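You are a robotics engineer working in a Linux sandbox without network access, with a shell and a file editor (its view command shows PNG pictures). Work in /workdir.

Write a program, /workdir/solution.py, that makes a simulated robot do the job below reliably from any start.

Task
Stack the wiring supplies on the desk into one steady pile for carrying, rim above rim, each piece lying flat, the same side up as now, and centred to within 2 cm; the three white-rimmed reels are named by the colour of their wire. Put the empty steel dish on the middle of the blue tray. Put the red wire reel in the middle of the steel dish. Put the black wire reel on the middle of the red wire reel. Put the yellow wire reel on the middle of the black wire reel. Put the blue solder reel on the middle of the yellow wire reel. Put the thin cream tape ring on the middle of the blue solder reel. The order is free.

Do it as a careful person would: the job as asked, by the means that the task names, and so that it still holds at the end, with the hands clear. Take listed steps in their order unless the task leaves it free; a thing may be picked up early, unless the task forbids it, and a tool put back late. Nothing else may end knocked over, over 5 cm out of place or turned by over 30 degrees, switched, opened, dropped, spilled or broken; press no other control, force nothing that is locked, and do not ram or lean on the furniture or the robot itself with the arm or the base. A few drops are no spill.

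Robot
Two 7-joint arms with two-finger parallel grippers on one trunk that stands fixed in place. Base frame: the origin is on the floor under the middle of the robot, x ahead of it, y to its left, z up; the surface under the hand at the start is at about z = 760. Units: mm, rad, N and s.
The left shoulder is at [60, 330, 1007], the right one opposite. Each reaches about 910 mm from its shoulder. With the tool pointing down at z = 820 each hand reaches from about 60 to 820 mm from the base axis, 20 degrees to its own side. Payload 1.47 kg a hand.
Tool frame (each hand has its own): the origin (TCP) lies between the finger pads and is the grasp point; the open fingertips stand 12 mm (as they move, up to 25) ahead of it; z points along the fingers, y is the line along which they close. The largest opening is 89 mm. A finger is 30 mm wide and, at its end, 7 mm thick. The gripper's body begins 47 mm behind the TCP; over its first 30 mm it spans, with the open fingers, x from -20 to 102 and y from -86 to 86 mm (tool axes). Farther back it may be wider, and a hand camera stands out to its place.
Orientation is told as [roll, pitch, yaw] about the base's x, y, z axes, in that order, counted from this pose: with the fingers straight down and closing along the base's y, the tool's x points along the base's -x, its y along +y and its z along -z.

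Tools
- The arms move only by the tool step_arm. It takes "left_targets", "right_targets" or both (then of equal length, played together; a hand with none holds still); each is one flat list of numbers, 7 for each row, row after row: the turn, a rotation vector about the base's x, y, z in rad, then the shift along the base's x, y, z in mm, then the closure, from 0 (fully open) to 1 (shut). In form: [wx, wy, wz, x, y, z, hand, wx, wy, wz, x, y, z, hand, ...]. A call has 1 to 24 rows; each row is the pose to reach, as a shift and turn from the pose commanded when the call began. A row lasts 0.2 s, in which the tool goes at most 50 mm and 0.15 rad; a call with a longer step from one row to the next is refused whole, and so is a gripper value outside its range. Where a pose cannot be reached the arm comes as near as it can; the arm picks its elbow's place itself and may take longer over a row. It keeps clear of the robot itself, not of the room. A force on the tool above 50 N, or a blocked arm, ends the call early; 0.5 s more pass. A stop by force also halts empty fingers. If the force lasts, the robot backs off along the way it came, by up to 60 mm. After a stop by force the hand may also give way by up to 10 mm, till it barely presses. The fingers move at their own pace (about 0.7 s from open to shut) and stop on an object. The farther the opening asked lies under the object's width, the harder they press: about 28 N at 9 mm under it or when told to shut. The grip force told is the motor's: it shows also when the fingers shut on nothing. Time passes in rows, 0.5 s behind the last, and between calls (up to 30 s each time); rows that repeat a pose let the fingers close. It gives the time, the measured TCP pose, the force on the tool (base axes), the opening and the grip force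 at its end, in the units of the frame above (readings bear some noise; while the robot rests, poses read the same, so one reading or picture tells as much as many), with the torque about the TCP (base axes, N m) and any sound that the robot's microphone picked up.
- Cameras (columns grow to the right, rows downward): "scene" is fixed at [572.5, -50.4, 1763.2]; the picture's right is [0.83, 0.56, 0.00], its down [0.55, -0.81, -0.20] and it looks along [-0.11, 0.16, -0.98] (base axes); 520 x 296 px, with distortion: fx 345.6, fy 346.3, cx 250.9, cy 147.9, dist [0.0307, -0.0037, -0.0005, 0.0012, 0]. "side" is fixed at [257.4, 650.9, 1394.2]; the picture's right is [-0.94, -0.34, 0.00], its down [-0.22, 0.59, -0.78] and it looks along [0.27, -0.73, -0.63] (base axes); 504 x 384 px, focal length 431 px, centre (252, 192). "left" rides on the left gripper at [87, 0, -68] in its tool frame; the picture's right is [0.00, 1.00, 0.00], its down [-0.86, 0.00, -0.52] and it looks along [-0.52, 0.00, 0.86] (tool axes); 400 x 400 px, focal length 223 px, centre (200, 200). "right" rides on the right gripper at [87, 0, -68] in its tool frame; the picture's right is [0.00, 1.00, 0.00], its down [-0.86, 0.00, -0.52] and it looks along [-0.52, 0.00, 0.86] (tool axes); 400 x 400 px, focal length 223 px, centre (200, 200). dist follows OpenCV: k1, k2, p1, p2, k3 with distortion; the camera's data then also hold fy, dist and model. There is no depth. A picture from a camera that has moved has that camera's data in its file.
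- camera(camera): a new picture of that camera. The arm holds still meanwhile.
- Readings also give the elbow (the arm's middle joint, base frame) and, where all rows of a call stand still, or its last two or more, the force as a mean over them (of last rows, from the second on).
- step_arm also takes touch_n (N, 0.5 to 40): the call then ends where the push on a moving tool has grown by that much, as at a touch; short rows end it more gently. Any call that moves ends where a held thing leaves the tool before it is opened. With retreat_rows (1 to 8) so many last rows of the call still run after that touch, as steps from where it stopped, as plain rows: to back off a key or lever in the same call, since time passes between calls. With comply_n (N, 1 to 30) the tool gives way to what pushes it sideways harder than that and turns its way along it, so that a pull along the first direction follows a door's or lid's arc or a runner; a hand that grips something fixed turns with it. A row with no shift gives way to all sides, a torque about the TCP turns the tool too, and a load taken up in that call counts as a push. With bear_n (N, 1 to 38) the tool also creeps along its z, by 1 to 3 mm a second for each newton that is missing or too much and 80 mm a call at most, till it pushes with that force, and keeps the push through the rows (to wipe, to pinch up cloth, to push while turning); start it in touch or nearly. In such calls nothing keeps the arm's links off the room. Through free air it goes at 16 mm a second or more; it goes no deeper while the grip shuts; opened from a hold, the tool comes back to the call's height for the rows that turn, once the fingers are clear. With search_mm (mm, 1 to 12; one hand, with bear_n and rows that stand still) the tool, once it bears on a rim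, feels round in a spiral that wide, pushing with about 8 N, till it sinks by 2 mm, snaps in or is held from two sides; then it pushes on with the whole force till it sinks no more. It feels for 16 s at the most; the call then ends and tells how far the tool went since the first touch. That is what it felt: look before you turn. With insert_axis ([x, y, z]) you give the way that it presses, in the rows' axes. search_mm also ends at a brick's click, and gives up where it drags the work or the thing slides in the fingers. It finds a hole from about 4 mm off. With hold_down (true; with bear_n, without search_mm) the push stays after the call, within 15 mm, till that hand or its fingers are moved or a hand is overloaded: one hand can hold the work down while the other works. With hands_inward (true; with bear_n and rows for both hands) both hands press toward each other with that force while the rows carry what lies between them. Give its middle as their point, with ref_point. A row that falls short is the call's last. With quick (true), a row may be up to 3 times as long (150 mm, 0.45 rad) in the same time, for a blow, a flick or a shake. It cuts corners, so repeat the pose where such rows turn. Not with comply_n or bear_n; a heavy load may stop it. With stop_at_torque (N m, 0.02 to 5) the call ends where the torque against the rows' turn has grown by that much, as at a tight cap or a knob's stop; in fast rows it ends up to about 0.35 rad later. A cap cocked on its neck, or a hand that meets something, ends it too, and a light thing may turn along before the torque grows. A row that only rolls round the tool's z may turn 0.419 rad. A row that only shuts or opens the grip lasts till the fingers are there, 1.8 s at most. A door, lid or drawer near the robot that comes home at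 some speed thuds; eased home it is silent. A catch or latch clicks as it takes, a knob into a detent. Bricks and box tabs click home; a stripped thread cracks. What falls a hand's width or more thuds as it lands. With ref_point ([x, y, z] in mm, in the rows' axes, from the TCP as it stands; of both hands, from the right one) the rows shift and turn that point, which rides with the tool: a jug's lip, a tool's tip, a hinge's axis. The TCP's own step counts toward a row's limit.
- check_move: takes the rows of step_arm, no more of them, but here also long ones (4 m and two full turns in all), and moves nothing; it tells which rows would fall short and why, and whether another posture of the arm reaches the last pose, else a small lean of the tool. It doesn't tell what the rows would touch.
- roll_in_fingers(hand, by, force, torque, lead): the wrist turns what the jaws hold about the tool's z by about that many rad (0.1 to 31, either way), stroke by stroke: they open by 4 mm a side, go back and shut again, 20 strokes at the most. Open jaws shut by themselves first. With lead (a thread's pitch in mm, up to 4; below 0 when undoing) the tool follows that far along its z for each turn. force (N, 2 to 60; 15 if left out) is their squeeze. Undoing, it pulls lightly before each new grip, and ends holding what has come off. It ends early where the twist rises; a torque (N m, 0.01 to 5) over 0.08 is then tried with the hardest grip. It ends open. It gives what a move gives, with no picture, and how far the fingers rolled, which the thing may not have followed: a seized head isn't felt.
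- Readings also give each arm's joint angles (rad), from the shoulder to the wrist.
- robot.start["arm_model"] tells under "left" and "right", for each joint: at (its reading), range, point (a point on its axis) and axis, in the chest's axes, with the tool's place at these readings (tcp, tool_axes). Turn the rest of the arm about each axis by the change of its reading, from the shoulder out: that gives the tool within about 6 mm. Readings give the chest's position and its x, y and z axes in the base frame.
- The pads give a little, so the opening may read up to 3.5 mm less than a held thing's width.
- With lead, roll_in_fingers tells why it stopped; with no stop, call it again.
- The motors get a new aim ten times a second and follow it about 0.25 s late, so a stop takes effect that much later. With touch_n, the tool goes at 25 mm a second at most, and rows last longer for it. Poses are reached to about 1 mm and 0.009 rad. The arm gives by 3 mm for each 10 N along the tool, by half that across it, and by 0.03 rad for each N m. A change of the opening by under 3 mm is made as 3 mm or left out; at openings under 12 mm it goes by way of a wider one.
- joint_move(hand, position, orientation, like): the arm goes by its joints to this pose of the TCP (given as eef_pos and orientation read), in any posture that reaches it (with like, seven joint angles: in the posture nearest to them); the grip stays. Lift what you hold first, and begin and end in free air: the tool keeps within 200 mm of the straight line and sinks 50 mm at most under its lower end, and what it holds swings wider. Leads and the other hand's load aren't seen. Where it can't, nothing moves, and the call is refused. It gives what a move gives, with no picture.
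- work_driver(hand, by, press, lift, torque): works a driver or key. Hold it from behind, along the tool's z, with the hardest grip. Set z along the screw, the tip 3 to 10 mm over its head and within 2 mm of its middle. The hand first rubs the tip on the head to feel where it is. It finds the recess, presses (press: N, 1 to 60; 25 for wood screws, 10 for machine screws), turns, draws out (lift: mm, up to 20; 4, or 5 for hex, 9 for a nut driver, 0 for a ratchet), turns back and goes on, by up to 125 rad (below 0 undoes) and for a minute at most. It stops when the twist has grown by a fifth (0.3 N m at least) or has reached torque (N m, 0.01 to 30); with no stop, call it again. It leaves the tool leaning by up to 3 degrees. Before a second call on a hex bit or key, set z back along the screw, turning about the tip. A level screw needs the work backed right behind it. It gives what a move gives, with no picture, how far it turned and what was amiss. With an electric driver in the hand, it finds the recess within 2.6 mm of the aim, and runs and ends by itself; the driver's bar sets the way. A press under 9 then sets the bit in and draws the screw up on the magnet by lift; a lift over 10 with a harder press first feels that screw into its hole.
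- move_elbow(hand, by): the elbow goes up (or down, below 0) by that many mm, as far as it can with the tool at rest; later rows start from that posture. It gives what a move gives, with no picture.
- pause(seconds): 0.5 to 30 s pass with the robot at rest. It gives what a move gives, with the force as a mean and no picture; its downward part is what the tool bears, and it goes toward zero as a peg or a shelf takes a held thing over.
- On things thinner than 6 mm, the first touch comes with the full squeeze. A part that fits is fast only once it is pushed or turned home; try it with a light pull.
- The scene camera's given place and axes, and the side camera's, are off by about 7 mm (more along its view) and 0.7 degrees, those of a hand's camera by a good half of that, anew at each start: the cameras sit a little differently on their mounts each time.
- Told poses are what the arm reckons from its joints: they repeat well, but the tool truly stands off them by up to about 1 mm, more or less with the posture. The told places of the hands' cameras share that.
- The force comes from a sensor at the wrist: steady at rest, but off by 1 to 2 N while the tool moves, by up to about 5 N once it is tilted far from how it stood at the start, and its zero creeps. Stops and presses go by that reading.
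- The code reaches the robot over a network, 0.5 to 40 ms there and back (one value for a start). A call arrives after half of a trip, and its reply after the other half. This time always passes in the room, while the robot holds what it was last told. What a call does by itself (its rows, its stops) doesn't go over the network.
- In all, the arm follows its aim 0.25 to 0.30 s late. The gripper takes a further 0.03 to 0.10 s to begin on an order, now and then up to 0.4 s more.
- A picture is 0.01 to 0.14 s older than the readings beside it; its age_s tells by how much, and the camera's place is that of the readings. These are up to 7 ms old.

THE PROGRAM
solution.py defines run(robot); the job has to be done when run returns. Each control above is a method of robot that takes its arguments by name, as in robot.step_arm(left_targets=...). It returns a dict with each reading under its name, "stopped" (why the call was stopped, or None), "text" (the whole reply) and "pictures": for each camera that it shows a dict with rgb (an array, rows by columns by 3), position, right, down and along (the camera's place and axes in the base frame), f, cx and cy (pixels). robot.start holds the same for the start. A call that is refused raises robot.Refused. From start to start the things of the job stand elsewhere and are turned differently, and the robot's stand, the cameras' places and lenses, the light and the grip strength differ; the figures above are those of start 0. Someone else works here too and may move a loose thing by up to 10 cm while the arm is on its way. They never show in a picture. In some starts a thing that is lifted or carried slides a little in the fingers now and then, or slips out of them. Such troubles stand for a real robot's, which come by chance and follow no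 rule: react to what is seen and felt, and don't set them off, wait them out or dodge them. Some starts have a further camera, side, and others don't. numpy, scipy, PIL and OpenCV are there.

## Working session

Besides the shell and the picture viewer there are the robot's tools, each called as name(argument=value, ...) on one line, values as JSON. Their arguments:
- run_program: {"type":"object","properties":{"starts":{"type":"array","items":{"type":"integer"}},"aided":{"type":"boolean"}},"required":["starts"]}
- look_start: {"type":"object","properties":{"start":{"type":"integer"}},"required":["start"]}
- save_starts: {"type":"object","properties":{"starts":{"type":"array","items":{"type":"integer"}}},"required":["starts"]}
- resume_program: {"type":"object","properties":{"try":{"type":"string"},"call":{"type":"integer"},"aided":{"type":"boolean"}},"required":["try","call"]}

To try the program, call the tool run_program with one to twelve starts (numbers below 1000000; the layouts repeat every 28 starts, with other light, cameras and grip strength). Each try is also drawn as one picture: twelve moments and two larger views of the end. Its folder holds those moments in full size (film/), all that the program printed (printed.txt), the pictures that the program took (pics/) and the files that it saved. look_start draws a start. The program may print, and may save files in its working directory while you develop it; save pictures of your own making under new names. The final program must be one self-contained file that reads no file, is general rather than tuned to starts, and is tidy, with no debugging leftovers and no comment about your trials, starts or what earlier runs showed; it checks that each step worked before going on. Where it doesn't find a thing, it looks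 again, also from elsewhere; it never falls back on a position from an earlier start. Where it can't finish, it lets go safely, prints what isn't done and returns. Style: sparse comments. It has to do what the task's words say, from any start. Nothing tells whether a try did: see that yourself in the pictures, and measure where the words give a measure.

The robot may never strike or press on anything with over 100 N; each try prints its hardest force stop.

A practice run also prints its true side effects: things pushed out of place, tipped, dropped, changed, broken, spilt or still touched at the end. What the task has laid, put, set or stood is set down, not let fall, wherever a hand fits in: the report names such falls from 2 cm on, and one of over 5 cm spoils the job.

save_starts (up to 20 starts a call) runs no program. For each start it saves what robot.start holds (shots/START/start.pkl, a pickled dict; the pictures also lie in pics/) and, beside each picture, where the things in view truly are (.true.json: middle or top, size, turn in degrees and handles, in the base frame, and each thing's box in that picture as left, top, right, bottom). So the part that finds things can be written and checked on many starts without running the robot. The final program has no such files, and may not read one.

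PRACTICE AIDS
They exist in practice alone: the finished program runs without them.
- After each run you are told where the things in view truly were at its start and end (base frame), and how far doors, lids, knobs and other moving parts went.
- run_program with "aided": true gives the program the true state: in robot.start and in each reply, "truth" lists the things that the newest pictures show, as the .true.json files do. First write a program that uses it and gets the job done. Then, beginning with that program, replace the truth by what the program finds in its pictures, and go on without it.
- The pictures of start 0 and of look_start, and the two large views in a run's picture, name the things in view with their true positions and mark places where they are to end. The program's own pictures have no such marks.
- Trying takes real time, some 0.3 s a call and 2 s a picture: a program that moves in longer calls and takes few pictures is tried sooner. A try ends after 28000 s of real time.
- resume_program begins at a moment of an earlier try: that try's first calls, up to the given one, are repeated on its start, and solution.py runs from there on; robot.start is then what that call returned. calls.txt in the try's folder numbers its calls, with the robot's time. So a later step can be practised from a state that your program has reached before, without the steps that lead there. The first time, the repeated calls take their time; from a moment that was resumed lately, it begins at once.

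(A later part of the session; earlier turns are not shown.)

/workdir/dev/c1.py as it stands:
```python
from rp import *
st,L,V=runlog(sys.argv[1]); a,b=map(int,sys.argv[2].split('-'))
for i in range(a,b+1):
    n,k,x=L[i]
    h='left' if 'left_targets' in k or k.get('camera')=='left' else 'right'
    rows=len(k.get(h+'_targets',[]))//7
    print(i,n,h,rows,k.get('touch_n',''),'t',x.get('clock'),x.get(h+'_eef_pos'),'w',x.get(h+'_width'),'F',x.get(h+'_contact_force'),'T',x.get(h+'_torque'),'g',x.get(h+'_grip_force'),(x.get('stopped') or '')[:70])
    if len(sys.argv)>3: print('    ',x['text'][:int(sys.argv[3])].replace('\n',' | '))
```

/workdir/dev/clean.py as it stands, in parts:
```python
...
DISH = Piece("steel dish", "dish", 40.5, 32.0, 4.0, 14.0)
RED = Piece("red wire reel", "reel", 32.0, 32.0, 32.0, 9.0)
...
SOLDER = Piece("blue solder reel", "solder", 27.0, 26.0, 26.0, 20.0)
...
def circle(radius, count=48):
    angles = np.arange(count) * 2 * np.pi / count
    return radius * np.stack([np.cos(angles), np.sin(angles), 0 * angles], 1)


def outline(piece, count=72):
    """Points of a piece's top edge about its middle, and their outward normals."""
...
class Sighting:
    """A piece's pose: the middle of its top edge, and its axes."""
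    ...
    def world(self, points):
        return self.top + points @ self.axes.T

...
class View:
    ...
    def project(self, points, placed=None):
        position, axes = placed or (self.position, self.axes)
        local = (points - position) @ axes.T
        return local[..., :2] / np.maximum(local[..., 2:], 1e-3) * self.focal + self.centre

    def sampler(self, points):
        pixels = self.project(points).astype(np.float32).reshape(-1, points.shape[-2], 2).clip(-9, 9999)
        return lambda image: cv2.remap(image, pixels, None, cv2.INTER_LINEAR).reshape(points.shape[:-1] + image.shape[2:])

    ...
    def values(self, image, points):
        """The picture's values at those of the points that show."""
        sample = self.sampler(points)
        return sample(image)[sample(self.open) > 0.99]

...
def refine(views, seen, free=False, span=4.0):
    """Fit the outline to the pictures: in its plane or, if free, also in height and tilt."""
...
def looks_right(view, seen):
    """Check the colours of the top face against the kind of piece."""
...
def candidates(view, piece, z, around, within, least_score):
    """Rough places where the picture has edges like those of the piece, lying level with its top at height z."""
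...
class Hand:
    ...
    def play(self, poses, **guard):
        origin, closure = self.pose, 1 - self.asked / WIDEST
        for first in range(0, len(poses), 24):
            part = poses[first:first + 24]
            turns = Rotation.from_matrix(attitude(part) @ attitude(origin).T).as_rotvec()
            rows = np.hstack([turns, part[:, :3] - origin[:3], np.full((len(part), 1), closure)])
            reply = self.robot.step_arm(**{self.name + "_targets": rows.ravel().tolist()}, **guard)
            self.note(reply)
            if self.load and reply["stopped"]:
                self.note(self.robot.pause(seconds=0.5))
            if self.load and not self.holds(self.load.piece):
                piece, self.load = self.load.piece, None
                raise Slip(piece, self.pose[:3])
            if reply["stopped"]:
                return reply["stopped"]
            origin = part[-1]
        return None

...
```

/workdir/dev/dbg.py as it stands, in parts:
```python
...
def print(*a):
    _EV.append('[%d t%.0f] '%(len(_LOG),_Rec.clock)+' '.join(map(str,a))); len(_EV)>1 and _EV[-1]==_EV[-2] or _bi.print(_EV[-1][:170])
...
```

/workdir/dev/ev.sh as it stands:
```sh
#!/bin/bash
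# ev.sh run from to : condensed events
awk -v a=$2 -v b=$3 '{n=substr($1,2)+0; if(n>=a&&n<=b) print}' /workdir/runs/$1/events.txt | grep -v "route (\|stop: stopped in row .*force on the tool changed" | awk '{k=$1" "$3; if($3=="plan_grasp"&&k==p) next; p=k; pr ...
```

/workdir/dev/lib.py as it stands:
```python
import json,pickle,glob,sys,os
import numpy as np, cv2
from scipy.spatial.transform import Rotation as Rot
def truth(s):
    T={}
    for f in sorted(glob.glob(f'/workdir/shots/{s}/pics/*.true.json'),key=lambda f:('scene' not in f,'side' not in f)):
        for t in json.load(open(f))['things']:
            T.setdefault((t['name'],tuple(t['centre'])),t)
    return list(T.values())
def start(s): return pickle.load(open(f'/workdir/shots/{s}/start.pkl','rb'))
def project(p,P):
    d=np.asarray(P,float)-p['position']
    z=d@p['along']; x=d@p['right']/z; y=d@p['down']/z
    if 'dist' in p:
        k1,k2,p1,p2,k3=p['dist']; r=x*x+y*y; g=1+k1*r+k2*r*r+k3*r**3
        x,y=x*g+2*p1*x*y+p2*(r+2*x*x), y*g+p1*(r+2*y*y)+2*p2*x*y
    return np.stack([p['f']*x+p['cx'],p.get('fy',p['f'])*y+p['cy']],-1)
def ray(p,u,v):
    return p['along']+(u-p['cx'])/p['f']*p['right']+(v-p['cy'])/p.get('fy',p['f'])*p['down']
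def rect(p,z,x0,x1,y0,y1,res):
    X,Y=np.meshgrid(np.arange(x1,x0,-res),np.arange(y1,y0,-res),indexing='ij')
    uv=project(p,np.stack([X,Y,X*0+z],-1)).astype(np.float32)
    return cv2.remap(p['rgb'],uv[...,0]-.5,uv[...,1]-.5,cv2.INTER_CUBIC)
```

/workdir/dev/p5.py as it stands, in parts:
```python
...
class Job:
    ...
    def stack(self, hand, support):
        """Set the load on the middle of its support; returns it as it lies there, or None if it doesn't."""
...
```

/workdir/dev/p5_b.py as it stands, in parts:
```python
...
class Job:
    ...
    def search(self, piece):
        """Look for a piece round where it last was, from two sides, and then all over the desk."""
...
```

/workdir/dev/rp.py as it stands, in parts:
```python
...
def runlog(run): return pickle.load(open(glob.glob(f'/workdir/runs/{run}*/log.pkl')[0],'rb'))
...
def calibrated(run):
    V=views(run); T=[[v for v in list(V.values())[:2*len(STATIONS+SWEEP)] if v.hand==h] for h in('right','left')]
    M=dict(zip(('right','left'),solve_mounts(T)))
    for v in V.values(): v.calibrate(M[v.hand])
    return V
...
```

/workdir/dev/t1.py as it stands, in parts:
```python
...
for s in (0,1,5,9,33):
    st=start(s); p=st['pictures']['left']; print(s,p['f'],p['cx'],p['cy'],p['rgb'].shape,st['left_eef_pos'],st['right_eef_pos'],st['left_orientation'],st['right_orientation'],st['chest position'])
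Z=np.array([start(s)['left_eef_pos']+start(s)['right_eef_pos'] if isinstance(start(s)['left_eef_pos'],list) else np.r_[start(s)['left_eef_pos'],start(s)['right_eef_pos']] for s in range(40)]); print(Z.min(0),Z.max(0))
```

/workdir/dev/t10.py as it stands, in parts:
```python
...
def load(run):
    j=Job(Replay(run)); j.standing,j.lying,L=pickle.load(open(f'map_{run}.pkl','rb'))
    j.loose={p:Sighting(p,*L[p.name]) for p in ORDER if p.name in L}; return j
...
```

run_program(starts=[57,81,68,72,73,69])

```text
start 57: the program ran to its end; ended at 506 s after 220 calls; force stops 0; side effects: none; picture: runs/013_start57/film.png
truly, at the start (base frame, mm): steel dish middle [403.0, 223.0, 776.0], turned 172.0 degrees; parts tray middle [363.0, -223.0, 770.0], turned 67.0 degrees; wire reel middle [604.0, -1.0, 776.0], turned -167.0 degrees; wire reel middle [510.0, -190.0, 776.0], turned 90.0 degrees; wire reel middle [597.0, -160.0, 776.0], turned -91.0 degrees; solder reel middle [337.0, -48.0, 773.0], turned -1.0 degrees; tape roll middle [837.0, 282.0, 762.0], turned -17.0 degrees; lens protector pack middle [718.0, 254.0, 807.0], turned 105.0 degrees; charging lead plug middle [598.0, 236.0, 763.0], turned -82.0 degrees; camera glass sleeve middle [733.0, 283.0, 804.0], turned 94.0 degrees; screen wipe middle [625.0, 150.0, 763.0], its own corners [[649.0, 134.0, 762.0], [646.0, 169.0, 762.0], [601.0, 166.0, 767.0], [605.0, 131.0, 771.0]], 100% lying open; charging lead middle [517.0, 281.0, 762.0]; lens film card middle [621.0, 330.0, 761.0], turned 75.0 degrees; watch glass sleeve middle [750.0, 270.0, 796.0], turned 94.0 degrees; screen wipe middle [628.0, 129.0, 762.0], its own corners [[668.0, 123.0, 760.0], [620.0, 168.0, 761.0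], [590.0, 134.0, 771.0], [636.0, 89.0, 762.0]], 100% lying open; phone charger middle [734.0, 192.0, 770.0], turned 88.0 degrees
truly, at the end (base frame, mm): steel dish middle [366.0, -221.0, 780.0], turned 134.0 degrees; parts tray middle [363.0, -223.0, 770.0], turned 67.0 degrees; wire reel middle [366.0, -221.0, 784.0], turned 172.0 degrees; wire reel middle [365.0, -220.0, 816.0], turned 80.0 degrees; wire reel middle [364.0, -220.0, 848.0], turned -91.0 degrees; solder reel middle [364.0, -220.0, 877.0], turned -31.0 degrees; tape roll middle [364.0, -220.0, 892.0], turned -72.0 degrees; microfibre cloth middle [447.0, -418.0, 761.0], its own corners [[548.0, -498.0, 761.0], [529.0, -322.0, 761.0], [352.0, -340.0, 761.0], [371.0, -516.0, 761.0]], 100% lying open; charging lead middle [517.0, 281.0, 762.0]; video signal meter middle [540.0, 570.0, 992.0], turned 85.0 degrees; channel dial middle [565.0, 586.0, 985.0], turned to 0.0 degrees (shut 0.0, open 180.0)
truly, parts that move: channel dial turns from 0 (shut) to 180 (open) degrees: 0 at the start, 0 to 0 on the way, 0 at the end; flight stack case lid turns from 0 (shut) to 170 (open) degrees: -0 at the start, -0 to -0 on the way, -0 at the end; first drone motor bell turns from 0 (shut) to 360 (open) degrees: -0 at the start, -0 to -0 on the way, -0 at the end; second drone motor bell turns from 0 (shut) to 360 (open) degrees: 0 at the start, 0 to 0 on the way, 0 at the end
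[220 t506] The pile is complete.
calls 220 pics 61 cpu 86 wall 410

start 81: the program ran to its end; ended at 512 s after 250 calls; force stops 0; side effects: none; picture: runs/013_start81/film.png
truly, at the start (base frame, mm): steel dish middle [534.0, 134.0, 776.0], turned 95.0 degrees; parts tray middle [490.0, -70.0, 770.0], turned 90.0 degrees; wire reel middle [614.0, -15.0, 776.0], turned -51.0 degrees; wire reel middle [424.0, -220.0, 776.0], turned -162.0 degrees; wire reel middle [647.0, -154.0, 776.0], turned -20.0 degrees; solder reel middle [392.0, -111.0, 773.0], turned 167.0 degrees; tape roll middle [844.0, 192.0, 762.0], turned -158.0 degrees; charging lead plug middle [598.0, 186.0, 763.0], turned -82.0 degrees; lens protector pack middle [718.0, 204.0, 807.0], turned 105.0 degrees; charging lead middle [517.0, 231.0, 762.0]; lens film card middle [621.0, 280.0, 761.0], turned 75.0 degrees; camera glass sleeve middle [733.0, 233.0, 804.0], turned 94.0 degrees; screen protector sleeve middle [606.0, 325.0, 763.0], turned 85.0 degrees; screen protector sleeve middle [627.0, 328.0, 765.0], turned 84.0 degrees; flip phone glass sleeve middle [658.0, 321.0, 767.0], turned 86.0 degrees; watch glass sleeve middle [750.0, 220.0, 796.0], turned 94.0 degrees
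truly, at the end (base frame, mm): steel dish middle [487.0, -66.0, 780.0], turned 85.0 degrees; parts tray middle [490.0, -70.0, 770.0], turned 90.0 degrees; wire reel middle [488.0, -66.0, 784.0], turned -32.0 degrees; wire reel middle [481.0, 101.0, 776.0], turned -133.0 degrees; wire reel middle [647.0, -154.0, 776.0], turned -20.0 degrees; solder reel middle [392.0, -111.0, 773.0], turned 167.0 degrees; tape roll middle [844.0, 192.0, 762.0], turned -158.0 degrees; meter power switch middle [564.0, 490.0, 987.0], turned to -18.0 degrees (shut -18.0, open 18.0); video signal meter middle [540.0, 520.0, 992.0], turned 85.0 degrees; charging lead middle [517.0, 231.0, 762.0]; microfibre cloth middle [447.0, -468.0, 761.0], its own corners [[548.0, -548.0, 761.0], [529.0, -372.0, 761.0], [352.0, -390.0, 761.0], [371.0, -566.0, 761.0]], 100% lying open
truly, parts that move: meter power switch turns from -18 (shut) to 18 (open) degrees: -18 at the start, -18 to -18 on the way, -18 at the end; flight stack case lid turns from 0 (shut) to 170 (open) degrees: -0 at the start, -0 to -0 on the way, -0 at the end; first drone motor bell turns from 0 (shut) to 360 (open) degrees: -0 at the start, -0 to -0 on the way, -0 at the end; second drone motor bell turns from 0 (shut) to 360 (open) degrees: 0 at the start, 0 to 0 on the way, 0 at the end
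[59 t139] Setback: the steel dish is not where it was
[65 t152] Setback: the steel dish is not where it was
[71 t164] Setback: the steel dish is not where it was
[77 t177] Setback: the steel dish is not where it was
[83 t190] Setback: the steel dish is not where it was
[89 t203] Setback: the steel dish is not where it was
[95 t215] Setback: the steel dish is not where it was
[101 t228] Setback: the steel dish is not where it was
[107 t241] Setback: the steel dish is not where it was
[113 t253] Setback: the steel dish is not where it was
[119 t266] Setback: the steel dish is not where it was
[125 t278] Setback: the steel dish is not where it was
[131 t291] Setback: the steel dish is not where it was
[137 t304] Setback: the steel dish is not where it was
[143 t316] Setback: the steel dish is not where it was
[149 t329] Setback: the steel dish is not where it was
[155 t342] Setback: the steel dish is not where it was
[161 t354] Setback: the steel dish is not where it was
[182 t389] Setback: the steel dish doesn't lie flat on the middle of the blue tray
[215 t446] Setback: the red wire reel is not where it was
[220 t454] Setback: the red wire reel is not where it was
[225 t462] Setback: the red wire reel is not where it was
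[230 t470] Setback: the red wire reel is not where it was
[235 t479] Setback: the red wire reel is not where it was
[240 t487] Setback: the red wire reel is not where it was
[250 t512] Not done: not on the pile are the black wire reel, yellow wire reel, blue solder reel, tape ring
calls 250 pics 109 cpu 80 wall 414

start 68: the program ran to its end; ended at 337 s after 182 calls; force stops 0; side effects: none; picture: runs/013_start68/film.png
truly, at the start (base frame, mm): steel dish middle [351.0, 247.0, 776.0], turned -87.0 degrees; parts tray middle [432.0, -21.0, 770.0], turned 101.0 degrees; wire reel middle [571.0, 20.0, 776.0], turned 137.0 degrees; wire reel middle [460.0, -140.0, 776.0], turned 90.0 degrees; wire reel middle [634.0, -99.0, 776.0], turned -165.0 degrees; solder reel middle [327.0, 44.0, 773.0], turned 78.0 degrees; tape roll middle [594.0, 244.0, 762.0], turned 112.0 degrees; charging lead middle [467.0, 331.0, 762.0]; screen wipe middle [575.0, 200.0, 764.0], its own corners [[599.0, 184.0, 764.0], [596.0, 219.0, 762.0], [551.0, 216.0, 767.0], [555.0, 181.0, 771.0]], 100% lying open; screen wipe middle [578.0, 179.0, 762.0], its own corners [[618.0, 173.0, 760.0], [570.0, 218.0, 761.0], [540.0, 184.0, 771.0], [586.0, 139.0, 762.0]], 100% lying open; charging lead plug middle [548.0, 286.0, 763.0], turned -82.0 degrees; screen wipe middle [601.0, 171.0, 761.0], its own corners [[639.0, 158.0, 761.0], [627.0, 200.0, 762.0], [564.0, 184.0, 765.0], [575.0, 141.0, 763.0]], 100% lying open; microfibre cloth middle [397.0, -368.0, 761.0], its own corners [[498.0, -448.0, 761.0], [479.0, -272.0, 761.0], [302.0, -290.0, 761.0], [321.0, -466.0, 761.0]], 100% lying open; lens protector pack middle [668.0, 304.0, 807.0], turned 105.0 degrees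; lens film card middle [571.0, 380.0, 761.0], turned 75.0 degrees; suction cup middle [672.0, 177.0, 770.0], turned 90.0 degrees
truly, at the end (base frame, mm): steel dish middle [433.0, -20.0, 780.0], turned -106.0 degrees; parts tray middle [432.0, -21.0, 770.0], turned 101.0 degrees; wire reel middle [431.0, -20.0, 784.0], turned 126.0 degrees; wire reel middle [432.0, -21.0, 816.0], turned 140.0 degrees; wire reel middle [431.0, -21.0, 848.0], turned -145.0 degrees; solder reel middle [432.0, -21.0, 877.0], turned 87.0 degrees; tape roll middle [430.0, -21.0, 892.0], turned 71.0 degrees; microfibre cloth middle [397.0, -368.0, 761.0], its own corners [[498.0, -448.0, 761.0], [479.0, -272.0, 761.0], [302.0, -290.0, 761.0], [321.0, -466.0, 761.0]], 100% lying open; charging lead middle [467.0, 331.0, 762.0]; meter power switch middle [514.0, 590.0, 987.0], turned to -18.0 degrees (shut -18.0, open 18.0); video signal meter middle [490.0, 620.0, 992.0], turned 85.0 degrees; charging lead plug middle [548.0, 286.0, 763.0], turned -82.0 degrees; channel dial middle [515.0, 636.0, 985.0], turned to 0.0 degrees (shut 0.0, open 180.0); lens film card middle [571.0, 380.0, 761.0], turned 75.0 degrees; screen protector sleeve middle [556.0, 425.0, 763.0], turned 85.0 degrees; screen wipe middle [575.0, 200.0, 763.0], its own corners [[599.0, 184.0, 764.0], [597.0, 219.0, 762.0], [552.0, 217.0, 766.0], [554.0, 182.0, 772.0]], 100% lying open
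truly, parts that move: meter power switch turns from -18 (shut) to 18 (open) degrees: -18 at the start, -18 to -18 on the way, -18 at the end; channel dial turns from 0 (shut) to 180 (open) degrees: 0 at the start, 0 to 0 on the way, 0 at the end; flight stack case lid turns from 0 (shut) to 170 (open) degrees: -0 at the start, -0 to -0 on the way, -0 at the end; first drone motor bell turns from 0 (shut) to 360 (open) degrees: -0 at the start, -0 to -0 on the way, -0 at the end; second drone motor bell turns from 0 (shut) to 360 (open) degrees: 0 at the start, 0 to 0 on the way, 0 at the end
[182 t337] The pile is complete.
calls 182 pics 57 cpu 33 wall 276

start 72: the program ran to its end; ended at 68 s after 50 calls; force stops 0; side effects: none; picture: runs/013_start72/film.png
truly, at the start (base frame, mm): steel dish middle [308.0, 209.0, 776.0], turned -166.0 degrees; parts tray middle [490.0, -70.0, 770.0], turned 90.0 degrees; wire reel middle [607.0, -77.0, 776.0], turned 61.0 degrees; wire reel middle [451.0, -245.0, 776.0], turned -116.0 degrees; wire reel middle [658.0, -228.0, 776.0], turned -106.0 degrees; solder reel middle [344.0, -179.0, 773.0], turned 152.0 degrees; tape roll middle [632.0, 143.0, 762.0], turned 84.0 degrees; charging lead middle [517.0, 231.0, 762.0]; screen wipe middle [649.0, -466.0, 761.0], its own corners [[675.0, -467.0, 763.0], [666.0, -447.0, 763.0], [624.0, -466.0, 761.0], [633.0, -486.0, 761.0]], 100% lying open; screen wipe middle [625.0, 100.0, 764.0], its own corners [[649.0, 84.0, 764.0], [646.0, 119.0, 762.0], [601.0, 116.0, 766.0], [605.0, 81.0, 772.0]], 100% lying open; charging lead plug middle [598.0, 186.0, 763.0], turned -82.0 degrees; screen wipe middle [628.0, 79.0, 762.0], its own corners [[668.0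, 73.0, 760.0], [620.0, 118.0, 761.0], [590.0, 84.0, 771.0], [636.0, 39.0, 762.0]], 100% lying open; microfibre cloth middle [447.0, -468.0, 761.0], its own corners [[548.0, -548.0, 761.0], [529.0, -372.0, 761.0], [352.0, -390.0, 761.0], [371.0, -566.0, 761.0]], 100% lying open; screen wipe middle [651.0, 71.0, 761.0], its own corners [[689.0, 58.0, 761.0], [677.0, 101.0, 762.0], [614.0, 84.0, 765.0], [625.0, 41.0, 763.0]], 100% lying open; lens protector pack middle [718.0, 204.0, 807.0], turned 105.0 degrees; lens film card middle [621.0, 280.0, 761.0], turned 75.0 degrees
truly, at the end (base frame, mm): steel dish middle [308.0, 209.0, 776.0], turned -166.0 degrees; parts tray middle [490.0, -70.0, 770.0], turned 90.0 degrees; wire reel middle [607.0, -77.0, 776.0], turned 61.0 degrees; wire reel middle [451.0, -245.0, 776.0], turned -116.0 degrees; wire reel middle [658.0, -228.0, 776.0], turned -106.0 degrees; solder reel middle [344.0, -179.0, 773.0], turned 152.0 degrees; tape roll middle [632.0, 143.0, 762.0], turned 84.0 degrees; screen wipe middle [625.0, 100.0, 764.0], its own corners [[649.0, 84.0, 764.0], [646.0, 119.0, 762.0], [601.0, 116.0, 766.0], [605.0, 81.0, 772.0]], 100% lying open; screen wipe middle [628.0, 79.0, 762.0], its own corners [[668.0, 73.0, 760.0], [620.0, 118.0, 761.0], [590.0, 84.0, 771.0], [636.0, 39.0, 762.0]], 100% lying open; charging lead plug middle [598.0, 186.0, 763.0], turned -82.0 degrees; screen wipe middle [651.0, 71.0, 761.0], its own corners [[689.0, 58.0, 761.0], [677.0, 101.0, 762.0], [614.0, 84.0, 765.0], [625.0, 41.0, 763.0]], 100% lying open; charging lead middle [517.0, 231.0, 762.0]; lens protector pack middle [718.0, 204.0, 807.0], turned 105.0 degrees; suction cup middle [722.0, 77.0, 770.0], turned 90.0 degrees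; phone charger middle [734.0, 142.0, 770.0], turned 88.0 degrees; lens film card middle [621.0, 280.0, 761.0], turned 75.0 degrees
[8 t17] Setback: the right hand didn't arrive (out of reach)
[9 t18] Setback: the right hand didn't arrive (out of reach)
[10 t19] Setback: the right hand didn't arrive (out of reach)
[11 t20] Setback: the right hand didn't arrive (out of reach)
[12 t21] Setback: the right hand didn't arrive (out of reach)
[13 t21] Setback: the right hand didn't arrive (out of reach)
[14 t22] Setback: the right hand didn't arrive (out of reach)
[15 t23] Setback: the right hand didn't arrive (out of reach)
[16 t24] Setback: the right hand didn't arrive (out of reach)
[17 t25] Setback: the right hand didn't arrive (out of reach)
[18 t25] Setback: the right hand didn't arrive (out of reach)
[19 t26] Setback: the right hand didn't arrive (out of reach)
[26 t40] Setback: the right hand didn't arrive (out of reach)
[27 t41] Setback: the right hand didn't arrive (out of reach)
[28 t42] Setback: the right hand didn't arrive (out of reach)
[29 t42] Setback: the right hand didn't arrive (out of reach)
[30 t43] Setback: the right hand didn't arrive (out of reach)
[31 t44] Setback: the right hand didn't arrive (out of reach)
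[32 t45] Setback: the right hand didn't arrive (out of reach)
[33 t46] Setback: the right hand didn't arrive (out of reach)
[34 t46] Setback: the right hand didn't arrive (out of reach)
[35 t47] Setback: the right hand didn't arrive (out of reach)
[36 t48] Setback: the right hand didn't arrive (out of reach)
[37 t49] Setback: the right hand didn't arrive (out of reach)
[44 t62] Setback: the right hand didn't arrive (out of reach)
[46 t64] Setback: the right hand didn't arrive (out of reach)
[48 t66] Setback: the right hand didn't arrive (out of reach)
[50 t68] Setback: the right hand didn't arrive (out of reach)
[50 t68] Not done: not on the pile are the steel dish, red wire reel, black wire reel, yellow wire reel, blue solder reel, tape ring
calls 50 pics 9 cpu 3 wall 41

start 73: the program ran to its end; ended at 332 s after 182 calls; force stops 0; side effects: none; picture: runs/013_start73/film.png
truly, at the start (base frame, mm): steel dish middle [380.0, 139.0, 776.0], turned -169.0 degrees; parts tray middle [440.0, -20.0, 770.0], turned 90.0 degrees; wire reel middle [552.0, 39.0, 776.0], turned -34.0 degrees; wire reel middle [390.0, -160.0, 776.0], turned -76.0 degrees; wire reel middle [595.0, -115.0, 776.0], turned -55.0 degrees; solder reel middle [341.0, 29.0, 773.0], turned 72.0 degrees; tape roll middle [588.0, 213.0, 762.0], turned -120.0 degrees; charging lead middle [467.0, 281.0, 762.0]; charging lead plug middle [548.0, 236.0, 763.0], turned -82.0 degrees; microfibre cloth middle [397.0, -418.0, 761.0], its own corners [[498.0, -498.0, 761.0], [479.0, -322.0, 761.0], [302.0, -340.0, 761.0], [321.0, -516.0, 761.0]], 100% lying open; screen wipe middle [575.0, 150.0, 763.0], its own corners [[599.0, 134.0, 762.0], [596.0, 169.0, 762.0], [551.0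, 166.0, 767.0], [555.0, 131.0, 771.0]], 100% lying open; screen wipe middle [578.0, 129.0, 762.0], its own corners [[618.0, 123.0, 760.0], [570.0, 168.0, 761.0], [540.0, 134.0, 771.0], [586.0, 89.0, 762.0]], 100% lying open; screen wipe middle [601.0, 121.0, 761.0], its own corners [[639.0, 108.0, 761.0], [628.0, 151.0, 760.0], [564.0, 134.0, 765.0], [575.0, 91.0, 763.0]], 100% lying open; lens protector pack middle [668.0, 254.0, 807.0], turned 105.0 degrees; lens film card middle [571.0, 330.0, 761.0], turned 75.0 degrees; screen wipe middle [599.0, -416.0, 761.0], its own corners [[625.0, -417.0, 763.0], [616.0, -397.0, 763.0], [574.0, -416.0, 761.0], [583.0, -436.0, 761.0]], 100% lying open
truly, at the end (base frame, mm): steel dish middle [440.0, -16.0, 780.0], turned -179.0 degrees; parts tray middle [440.0, -20.0, 770.0], turned 90.0 degrees; wire reel middle [439.0, -17.0, 784.0], turned -53.0 degrees; wire reel middle [440.0, -18.0, 816.0], turned -64.0 degrees; wire reel middle [440.0, -17.0, 848.0], turned -35.0 degrees; solder reel middle [440.0, -19.0, 877.0], turned 73.0 degrees; tape roll middle [438.0, -20.0, 892.0], turned -132.0 degrees; microfibre cloth middle [397.0, -418.0, 761.0], its own corners [[498.0, -498.0, 761.0], [479.0, -322.0, 761.0], [302.0, -340.0, 761.0], [321.0, -516.0, 761.0]], 100% lying open; charging lead middle [467.0, 281.0, 762.0]; video signal meter middle [490.0, 570.0, 992.0], turned 85.0 degrees; channel dial middle [515.0, 586.0, 985.0], turned to 0.0 degrees (shut 0.0, open 180.0); charging lead plug middle [548.0, 236.0, 763.0], turned -82.0 degrees; screen protector sleeve middle [556.0, 375.0, 763.0], turned 85.0 degrees; lens film card middle [571.0, 330.0, 761.0], turned 75.0 degrees; screen protector sleeve middle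 [577.0, 378.0, 765.0], turned 84.0 degrees
truly, parts that move: channel dial turns from 0 (shut) to 180 (open) degrees: 0 at the start, 0 to 0 on the way, 0 at the end; flight stack case lid turns from 0 (shut) to 170 (open) degrees: -0 at the start, -0 to -0 on the way, -0 at the end; first drone motor bell turns from 0 (shut) to 360 (open) degrees: -0 at the start, -0 to -0 on the way, -0 at the end; second drone motor bell turns from 0 (shut) to 360 (open) degrees: 0 at the start, 0 to 0 on the way, 0 at the end
[182 t332] The pile is complete.
calls 182 pics 57 cpu 33 wall 270

start 69: the program ran to its end; ended at 708 s after 393 calls; force stops 0; side effects: solder reel is still touched; picture: runs/013_start69/film.png
truly, at the start (base frame, mm): steel dish middle [321.0, 32.0, 776.0], turned 6.0 degrees; parts tray middle [440.0, -70.0, 770.0], turned 90.0 degrees; wire reel middle [538.0, -61.0, 776.0], turned -6.0 degrees; wire reel middle [463.0, -196.0, 776.0], turned 149.0 degrees; wire reel middle [637.0, -173.0, 776.0], turned 77.0 degrees; solder reel middle [341.0, -61.0, 773.0], turned 80.0 degrees; tape roll middle [498.0, 67.0, 762.0], turned 72.0 degrees; charging lead middle [467.0, 231.0, 762.0]; charging lead plug middle [548.0, 186.0, 763.0], turned -82.0 degrees; screen wipe middle [575.0, 100.0, 763.0], its own corners [[599.0, 84.0, 762.0], [596.0, 119.0, 762.0], [551.0, 116.0, 767.0], [555.0, 81.0, 771.0]], 100% lying open; screen wipe middle [578.0, 79.0, 762.0], its own corners [[618.0, 73.0, 760.0], [570.0, 118.0, 761.0], [540.0, 84.0, 771.0], [586.0, 39.0, 762.0]], 100% lying open; screen wipe middle [601.0, 71.0, 761.0], its own corners [[639.0, 58.0, 761.0], [628.0, 101.0, 760.0], [564.0, 84.0, 765.0], [575.0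, 41.0, 763.0]], 100% lying open; lens protector pack middle [668.0, 204.0, 807.0], turned 105.0 degrees; lens film card middle [571.0, 280.0, 761.0], turned 75.0 degrees; microfibre cloth middle [397.0, -468.0, 761.0], its own corners [[498.0, -548.0, 761.0], [479.0, -372.0, 761.0], [302.0, -390.0, 761.0], [321.0, -566.0, 761.0]], 100% lying open; phone charger middle [684.0, 142.0, 770.0], turned 88.0 degrees
truly, at the end (base frame, mm): steel dish middle [441.0, -71.0, 780.0], turned -53.0 degrees; parts tray middle [440.0, -70.0, 770.0], turned 90.0 degrees; wire reel middle [442.0, -70.0, 784.0], turned 15.0 degrees; wire reel middle [442.0, -70.0, 816.0], turned -171.0 degrees; wire reel middle [442.0, -70.0, 848.0], turned 96.0 degrees; solder reel middle [571.0, -66.0, 834.0], turned 50.0 degrees; tape roll middle [570.0, -66.0, 850.0], turned 21.0 degrees; screen wipe middle [601.0, 71.0, 761.0], its own corners [[639.0, 58.0, 761.0], [628.0, 101.0, 760.0], [564.0, 84.0, 765.0], [575.0, 41.0, 763.0]], 100% lying open; screen wipe middle [578.0, 79.0, 762.0], its own corners [[618.0, 73.0, 760.0], [570.0, 118.0, 761.0], [540.0, 84.0, 771.0], [586.0, 39.0, 762.0]], 100% lying open; screen wipe middle [575.0, 100.0, 763.0], its own corners [[599.0, 84.0, 762.0], [596.0, 119.0, 762.0], [551.0, 116.0, 767.0], [555.0, 81.0, 771.0]], 100% lying open; suction cup middle [672.0, 77.0, 770.0], turned 90.0 degrees; phone charger middle [684.0, 142.0, 770.0], turned 88.0 degrees; charging lead plug middle [548.0, 186.0, 763.0], turned -82.0 degrees; lens protector pack middle [668.0, 204.0, 807.0], turned 105.0 degrees; watch glass sleeve middle [700.0, 220.0, 796.0], turned 94.0 degrees; packet rack middle [691.0, 218.0, 773.0], turned 105.0 degrees
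truly, parts that move: flight stack case lid turns from 0 (shut) to 170 (open) degrees: -0 at the start, -0 to -0 on the way, -0 at the end; second drone motor bell turns from 0 (shut) to 360 (open) degrees: 0 at the start, 0 to 0 on the way, 0 at the end; first drone motor bell turns from 0 (shut) to 360 (open) degrees: -0 at the start, -0 to -0 on the way, -0 at the end
[105 t220] Setback: the red wire reel is not where it was
[121 t244] Setback: the yellow wire reel is not where it was
[180 t347] Setback: the blue solder reel didn't come to rest where it should
[189 t362] Setback: the blue solder reel didn't come to rest where it should
[198 t376] Setback: the blue solder reel didn't come to rest where it should
[207 t391] Setback: the blue solder reel didn't come to rest where it should
[216 t406] Setback: the blue solder reel didn't come to rest where it should
[225 t421] Setback: the blue solder reel didn't come to rest where it should
[234 t435] Setback: the blue solder reel didn't come to rest where it should
[243 t450] Setback: the blue solder reel didn't come to rest where it should
[252 t465] Setback: the blue solder reel didn't come to rest where it should
[261 t480] Setback: the blue solder reel didn't come to rest where it should
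[270 t495] Setback: the blue solder reel didn't come to rest where it should
[279 t510] Setback: the blue solder reel didn't come to rest where it should
[288 t524] Setback: the blue solder reel didn't come to rest where it should
[297 t539] Setback: the blue solder reel didn't come to rest where it should
[306 t554] Setback: the blue solder reel didn't come to rest where it should
[315 t569] Setback: the blue solder reel didn't come to rest where it should
[324 t584] Setback: the blue solder reel didn't come to rest where it should
[333 t599] Setback: the blue solder reel didn't come to rest where it should
[342 t614] Setback: the blue solder reel didn't come to rest where it should
[351 t629] Setback: the blue solder reel didn't come to rest where it should
[360 t644] Setback: the blue solder reel didn't come to rest where it should
[369 t658] Setback: the blue solder reel didn't come to rest where it should
[378 t673] Setback: the blue solder reel didn't come to rest where it should
[383 t686] Setback: the blue solder reel didn't come to rest where it should
[388 t697] Setback: the blue solder reel didn't come to rest where it should
[393 t708] Setback: the blue solder reel didn't come to rest where it should
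[393 t708] Not done: not on the pile are the blue solder reel, tape ring
calls 393 pics 149 cpu 52 wall 684
```

```bash
cd /workdir/dev; ./ev.sh 013_start81 50 72 170; echo ...; ./ev.sh 013_start81 160 222 170; echo; ./ev.sh 013_start69 160 190; python3 c1.py 013_start69 172-179 | cut -c1-140; timeout 60 python3 - <<'E'
from rp import *
st,L,_=runlog('013_start72'); print(st['right_eef_pos'],st['right_orientation'],st['right_joint angles'],st['left_eef_pos'],st['left_orientation'],st['left_joint angles'])
for i in (0,1,2,3,4,5,6,7,19,25):
    n,k,x=L[i]
    if n=='step_arm': t=x['text']; print(i,list(k)[0][:5],x['right_eef_pos'],x['right_joint angles'],x['left_eef_pos'],t[t.find('out of reach'):].split('\n')[0][:150] if 'out of reach' in t else '')
E
```

```text
[52 t89] first_survey ([[2, -1.4, 3.4, -2.9, 0.8, -1.5], [-1.8, -1, 9.6, 2.8, -1.8, -0.8]], {'red wire reel': [613.9, -15.4], 'yellow wire reel': [647, -153.9], 'black wi
[55 t126] recount (1, [489.5, -69.2, 780], [489.5, -69.2, 780])
[55 t126] plan_grasp ('steel dish', 'left', [533.6, 134.2, 793, 20, -0, 0], 25)
[59 t139] recognise ('steel dish', 1, None)
[59 t139] Setback: the steel dish is not where it was
[63 t145] recognise ('steel dish', 2, ([533.2, 134.1, 792], 0, 96.5, 100))
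[63 t145] plan_grasp ('steel dish', 'left', [533.2, 134.1, 793, 20, -0, 0], 25)
[65 t152] recognise ('steel dish', 1, None)
[65 t152] Setback: the steel dish is not where it was
[69 t158] recognise ('steel dish', 2, ([533.2, 134.1, 792], 0, 93.8, 100))
[69 t158] plan_grasp ('steel dish', 'left', [533.2, 134.1, 793, 20, -0, 0], 25)
[71 t164] recognise ('steel dish', 1, None)
[71 t164] Setback: the steel dish is not where it was
...
[161 t354] recognise ('steel dish', 1, None)
[161 t354] Setback: the steel dish is not where it was
[165 t361] recognise ('steel dish', 2, ([533.2, 134, 792], 0, 93.8, 100))
[165 t361] plan_grasp ('steel dish', 'left', [533.2, 134, 793, 20, -0, 0], 25)
[167 t367] recognise ('steel dish', 1, ([537.3, 134.9, 792], 0, 65.3, 100))
[169 t370] feel (False, 'goal', [537.3, 134.9, 793, 20, -0, 0], 'short', [-0.3, 0.8, -0.3])
[171 t372] pick ('steel dish', [(80.3, [536.8, 135.6, 800.8, 20.2, -0.1, 0.1])]) cpu2.4
[171 t372] plan_setting [489.5, -69.1, 797, 10, -0.1, 0]
[172 t372] measure_load ([-0, -2.9, 1], 'tilt', 0)
[172 t372] plan_lookout ([0, 130, 45], 'hazard', 0)
[174 t376] measure_load ([-0, -2.9, 1], 'tilt', 0.4)
[176 t379] measure_load ([-0, -2.9, 1], 'tilt', 0.3)
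[178 t384] feel (True, 'goal', [490.6, -64.5, 790, 9.9, -0.1, -0.2], 'short', [0, -0.3, 7.2])
[182 t389] stack ([491.1, -67.6, 780], None)
[182 t389] Setback: the steel dish doesn't lie flat on the middle of the blue tray
[187 t403] recount (2, [489.4, -69.2, 780], [489.4, -69.2, 796])
[187 t403] plan_grasp ('red wire reel', 'right', [613.9, -15.4, 802.9, -20, -0, 0], 25)
[190 t408] recognise ('red wire reel', 1, ([613.5, -15.1, 792], 0, 100, 100))
[192 t411] feel (False, 'goal', [613.5, -15.1, 802.9, -20, -0, 0], 'short', [-0.2, -0.2, 0.2])
[194 t414] pick ('red wire reel', [(64, [614.2, -14.6, 811, -19.7, 0.1, -0.3])])
[194 t414] plan_setting [489.5, -69.4, 811, 0, 0.1, 0]
[195 t414] measure_load ([0.1, -0.3, 11], 'tilt', 0)
[195 t414] plan_lookout ([90, 0, 20], 'hazard', 0)
[197 t417] measure_load ([0.1, -0.5, 11], 'tilt', 0.2)
[199 t420] measure_load ([0.1, -0.1, 11], 'tilt', 0.2)
[201 t426] feel (True, 'goal', [487, -65.8, 804, -0.1, -0.1, -0.1], 'short', [0.4, -0.2, 12.6])
[205 t430] stack ([486.8, -65.8, 796], ('red wire reel', [487.3, -65.7, 800]))
[205 t430] plan_grasp ('black wire reel', 'right', [423.8, -219.7, 787.9, -30, -0, 0], 25)
[208 t434] recognise ('black wire reel', 1, ([423.2, -220, 792], 0, 100, 100))
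[210 t437] feel (False, 'goal', [423.2, -220, 787.9, -30, -0, 0], 'short', [0.1, 0.3, 0.4])
[212 t440] pick ('black wire reel', [(62.4, [423.1, -219.8, 796.2, -29.8, -0.3, 0.1])])
[212 t440] plan_setting [487.3, -65.6, 828.3, -20, -0.3, 0]
[213 t440] measure_load ([-0, -0.4, -3.7], 'tilt', 0)
[213 t440] plan_lookout ([90, 0, 0], 'hazard', 0.1)
[215 t446] measure_load ([-0, -0.4, -3.7], 'tilt', 0.4)
[215 t446] Setback: the red wire reel is not where it was
[217 t450] measure_load ([-0, -0.4, -3.7], 'tilt', 0.4)
[217 t450] recount (3, [489.3, -69.4, 780], [489.3, -69.4, 800])
[217 t450] plan_setting [489.4, -68.9, 828.3, -20, -0.2, 0]
[218 t450] measure_load ([-0, -0.4, -3.7], 'tilt', 0.4)
[218 t450] plan_lookout ([90, 0, 0], 'hazard', 0)
[220 t454] measure_load ([-0, -0.4, -3.7], 'tilt', 0.1)
[220 t454] Setback: the red wire reel is not where it was
[222 t458] measure_load ([-0, -0.4, -3.7], 'tilt', 0.3)
[222 t458] recount (3, [489.2, -69.5, 780], [489.2, -69.5, 800])
[222 t458] plan_setting [489.2, -69, 828.3, -20, -0.1, 0]

[161 t307] stack ([340.8, -59.7, 786], ('tape ring', [340.9, -60.6, 791]))
[161 t307] plan_grasp ('blue solder reel', 'right', [346.5, -60.7, 790.3, -10, 10, 0], 25)
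[167 t324] recognise ('blue solder reel', 1, ([340.6, -61, 786], 0, 98.6, 100))
[169 t327] feel (False, 'goal', [346.3, -62, 790.3, -10, 10, 0], 'short', [-0.7, 0.2, -0.2])
[171 t330] pick ('blue solder reel', [(54, [345.7, -62.4, 798.1, -9.9, 9.9, 0])])
[171 t330] plan_setting [447.2, -72.2, 894.3, -20, 9.9, 0]
[172 t330] measure_load ([-3.8, -0.6, 20.2], 'tilt', 0.1)
[172 t330] plan_lookout ([70, 0, 0], 'hazard', 0)
[175 t339] measure_load ([-3.8, -1.5, 20.2], 'tilt', 0.3)
[178 t343] measure_load ([-3.8, -1.3, 20.2], 'tilt', 0.3)
[179 t345] feel (False, 'goal', [434.9, -66.5, 902.3, -19.9, 9.7, -0.2], 'short', [-0.6, 0.2, -0.3])
[180 t347] Setback: the blue solder reel didn't come to rest where it should
[182 t350] measure_load ([-3.8, -1.3, 20.2], 'tilt', 0.1)
[182 t350] recount (5, [437.3, -68.5, 780], [437.3, -68.5, 864])
[182 t350] plan_setting [430.5, -66, 909.3, -10, 9.8, 0]
[183 t350] measure_load ([-3.8, -1.6, 20.2], 'tilt', 0.1)
[183 t350] plan_lookout ([86.9, 23.3, 0], 'hazard', 0)
[185 t355] measure_load ([-3.8, -1.2, 20.2], 'tilt', 0.3)
[187 t357] measure_load ([-3.8, -1.1, 20.2], 'tilt', 0.2)
[188 t360] feel (False, 'goal', [434.6, -67.9, 902.3, -9.9, 9.7, 0], 'short', [-0.1, -0.4, 0.5])
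[189 t362] Setback: the blue solder reel didn't come to rest where it should
172 step_arm right 24  t 335.9 [518.3, 69.5, 857.8] w 54.0 F [-0.1, 0.4, -1.0] T [-0.07, 0.0, -0.02] g 25.7 
173 step_arm right 13  t 339.1 [517.7, -71.6, 907.8] w 54.0 F [-0.3, 0.5, -1.2] T [-0.07, -0.04, -0.01] g 25.7 
174 camera right 0  t None None w None F None T None g None 
175 step_arm right 4  t 340.6 [517.9, -71.6, 921.8] w 54.0 F [-0.2, 0.4, -1.3] T [-0.06, -0.04, -0.01] g 25.6 
176 step_arm right 7  t 342.6 [435.2, -66.5, 922.5] w 54.0 F [-0.3, 0.2, -1.2] T [-0.05, -0.06, -0.01] g 25.5 
177 camera right 0  t None None w None F None T None g None 
178 step_arm right 11 3.0 t 345.4 [434.3, -66.3, 902.0] w 54.0 F [-0.3, 0.3, -0.9] T [-0.07, -0.05, -0.01] g 25.6 
179 step_arm right 5  t 347.0 [435.0, -66.5, 931.4] w 54.0 F [-0.3, 0.4, -1.4] T [-0.08, -0.06, -0.01] g 25.5 
[563.0, -274.2, 972.3] [0.0, 0.0, 0.0] [2.012, -0.688, -1.578, 1.84, -0.707, 1.36, -2.531] [453.9, 92.6, 1009.6] [0.0, 0.0, 0.002] [0.496, -0.056, 0.047, 1.981, 0.003, 1.216, -2.599]
0 left_ [562.9, -274.2, 972.3] [2.014, -0.688, -1.578, 1.84, -0.707, 1.36, -2.531] [279.8, 289.8, 1080.0] 
1 right [329.9, -140.5, 1000.2] [1.59, -0.744, -0.761, 2.386, -0.494, 1.37, -1.878] [279.8, 289.9, 1080.0] 
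3 right [499.7, -129.3, 979.7] [2.18, -0.356, -1.604, 1.948, -0.382, 1.204, -2.258] [279.9, 289.8, 1080.0] 
5 right [460.4, 39.4, 920.0] [2.937, -0.581, -1.986, 1.778, -0.576, 1.173, -1.834] [279.7, 289.7, 1080.0] 
7 right [507.3, 86.1, 919.8] [3.06, -1.199, -1.562, 1.391, -1.203, 1.641, -0.555] [279.7, 289.7, 1080.0] out of reach, approached as far as the arm can: row 12 (row 12: joint 1 at its end (1 is at the shoulder); short by 5.0 mm and 0.07 rad)
19 right [330.1, -139.9, 1000.3] [2.227, -1.367, -0.911, 2.304, -0.949, 1.887, -1.405] [279.7, 289.6, 1080.0] 
25 right [508.3, 86.2, 920.2] [3.061, -1.154, -1.613, 1.395, -1.157, 1.604, -0.564] [279.8, 289.6, 1080.0] out of reach, approached as far as the arm can: row 12 (row 12: joint 1 at its end (1 is at the shoulder); short by 5.0 mm and 0.07 rad)
```

```bash
cd /workdir/dev; cat > t22.py <<'E'
from rp import *
def draw(v,seen,sc=1.):
    im=cv2.resize(v.rgb.clip(0,255).astype(np.uint8),None,fx=sc,fy=sc,interpolation=cv2.INTER_CUBIC)
    for s in seen:
        for p in v.project(s.world(outline(s.piece,36)[0])): cv2.circle(im,tuple(((p+.5)*sc).astype(int).tolist()),1,(255,0,0),-1)
    return im
if __name__=='__main__':
    V=calibrated('013_start81'); W=calibrated('013_start69')
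    ims=[]
    for i,s in ((58,Sighting(DISH,[534,134,792])),(181,Sighting(DISH,[487,-66,796])),(214,Sighting(RED,[488,-66,800]))):
        f=refine([V[i]],s); print(i,f.top,f.quality,f.shown,looks_right(V[i],f),[c.top for c in candidates(V[i],s.piece,s.top[2],s.top,60,.2)]); ims.append(draw(V[i],[f]))
    s=Sighting(SOLDER,[340.6,-61,794]); f=refine([W[171]],s); print(f.top,f.quality,f.shown); ims.append(draw(W[171],[f]))
    cv2.imwrite('o.png',np.hstack(ims)[:,:,::-1])
E
timeout 200 python3 t22.py; timeout 250 python3 - <<'E'
from rp import *
for d in sorted(glob.glob('/workdir/runs/01[23]*/log.pkl')):
    st,L,_=pickle.load(open(d,'rb')); out=d.split('/')[-2]
    for h in('right','left'):
        J=np.array([st[h+'_joint angles']]+[x[h+'_joint angles'] for n,k,x in L if n!='camera']); out+=f' {h} j1 {J[0,0]:.1f} max {np.abs(J[:,0]).max():.1f} j3 {J[0,2]:.1f} max {np.abs(J[:,2]).max():.1f} end {J[-1,2]:.1f} |'
    print(out)
E
```

```text
58 [534.3 133.8 792. ] 0.5416666666666666 1.0 True [array([535., 135., 792.]), array([593.5, 145.5, 792. ])]
181 [487.6 -65.6 796. ] 0.6111111111111112 1.0 True [array([488. , -66.5, 796. ]), array([546.5, -66.5, 796. ]), array([429.5, -45.5, 796. ])]
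214 [487.2 -65.7 800. ] 1.0 0.7361111111111112 True [array([494., -68., 800.]), array([560., -32., 800.]), array([478., -70., 800.]), array([556., -94., 800.]), array([ 504., -146.,  800.]), array([558., -12., 800.])]
[337.6 -60.8 794. ] 0.6410256410256411 0.5416666666666666
012_start29 right j1 1.4 max 1.5 j3 -0.8 max 1.3 end -0.4 | left j1 0.7 max 1.0 j3 -0.2 max 0.5 end -0.3 |
012_start39 right j1 1.1 max 1.3 j3 -0.4 max 0.9 end 0.1 | left j1 1.7 max 1.7 j3 -1.2 max 1.2 end -0.3 |
012_start5 right j1 1.4 max 1.5 j3 -0.9 max 1.3 end -0.4 | left j1 0.7 max 1.0 j3 -0.2 max 0.5 end -0.1 |
013_start57 right j1 1.4 max 1.5 j3 -0.9 max 1.3 end -0.4 | left j1 -0.4 max 0.7 j3 0.7 max 0.8 end -0.1 |
013_start68 right j1 1.5 max 1.5 j3 -0.9 max 1.3 end -0.2 | left j1 0.7 max 1.0 j3 -0.3 max 0.5 end -0.1 |
013_start69 right j1 1.2 max 1.3 j3 -1.0 max 1.1 end -0.2 | left j1 0.6 max 0.9 j3 -0.0 max 0.9 end 0.1 |
013_start72 right j1 2.0 max 3.1 j3 -1.6 max 2.0 end -1.5 | left j1 0.5 max 0.5 j3 0.0 max 0.1 end -0.1 |
013_start73 right j1 1.4 max 1.5 j3 -0.9 max 1.3 end -0.4 | left j1 0.7 max 1.0 j3 -0.2 max 0.5 end -0.1 |
013_start81 right j1 1.4 max 1.4 j3 -1.2 max 1.2 end -0.4 | left j1 -0.4 max 0.5 j3 0.7 max 0.7 end 0.1 |
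```

View /workdir/dev/o.png

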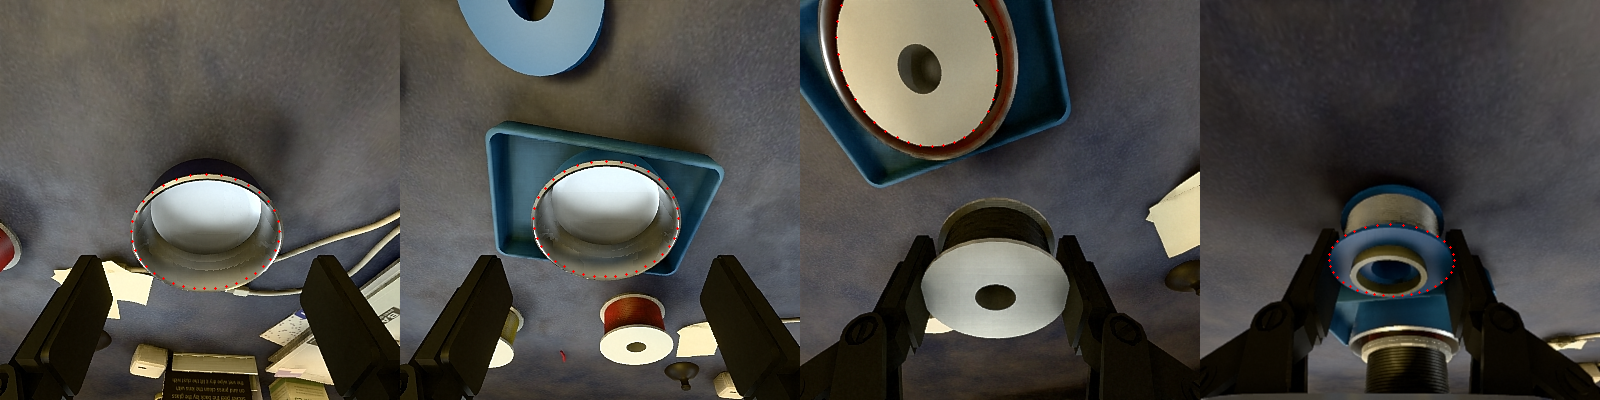

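```bash
cd /workdir/dev; cat > t23.py <<'E'
from rp import *
import re
ims=[]
for run in ('013_start81','013_start69','013_start68','013_start57','012_start39','011_start18'):
    V=calibrated(run); ev=open(f'/workdir/runs/{run}/events.txt').read()
    top=eval(re.search(r"'steel dish': (\[.*?\])",ev).group(1))+[792]
    v=next(v for v in V.values() if v.tag=='pick'); f=refine([v],Sighting(DISH,top)); print(run,'%.2f'%f.quality,end='; ')
    a=np.radians(np.arange(0,360,1.))+np.arctan2(*(v.position-f.top)[1::-1]); r=np.arange(48,33,-.2)
    P=f.top+np.stack([r[:,None]*np.cos(a),r[:,None]*np.sin(a),0*r[:,None]*a],-1); im=v.sampler(P)(v.rgb).clip(0,255).astype(np.uint8); im[int((48-40.5)/.2),::12]=(255,0,0); ims.append(cv2.resize(im,None,fx=1.6,fy=1.6))
    del V
cv2.imwrite('o.png',np.vstack([np.hstack(ims[i:i+2]) for i in (0,2,4)])[:,:,::-1])
E
timeout 300 python3 t23.py
```

```text
013_start81 0.54; 013_start69 0.99; 013_start68 0.93; 013_start57 0.94; 012_start39 0.99; 011_start18 0.89; 
```

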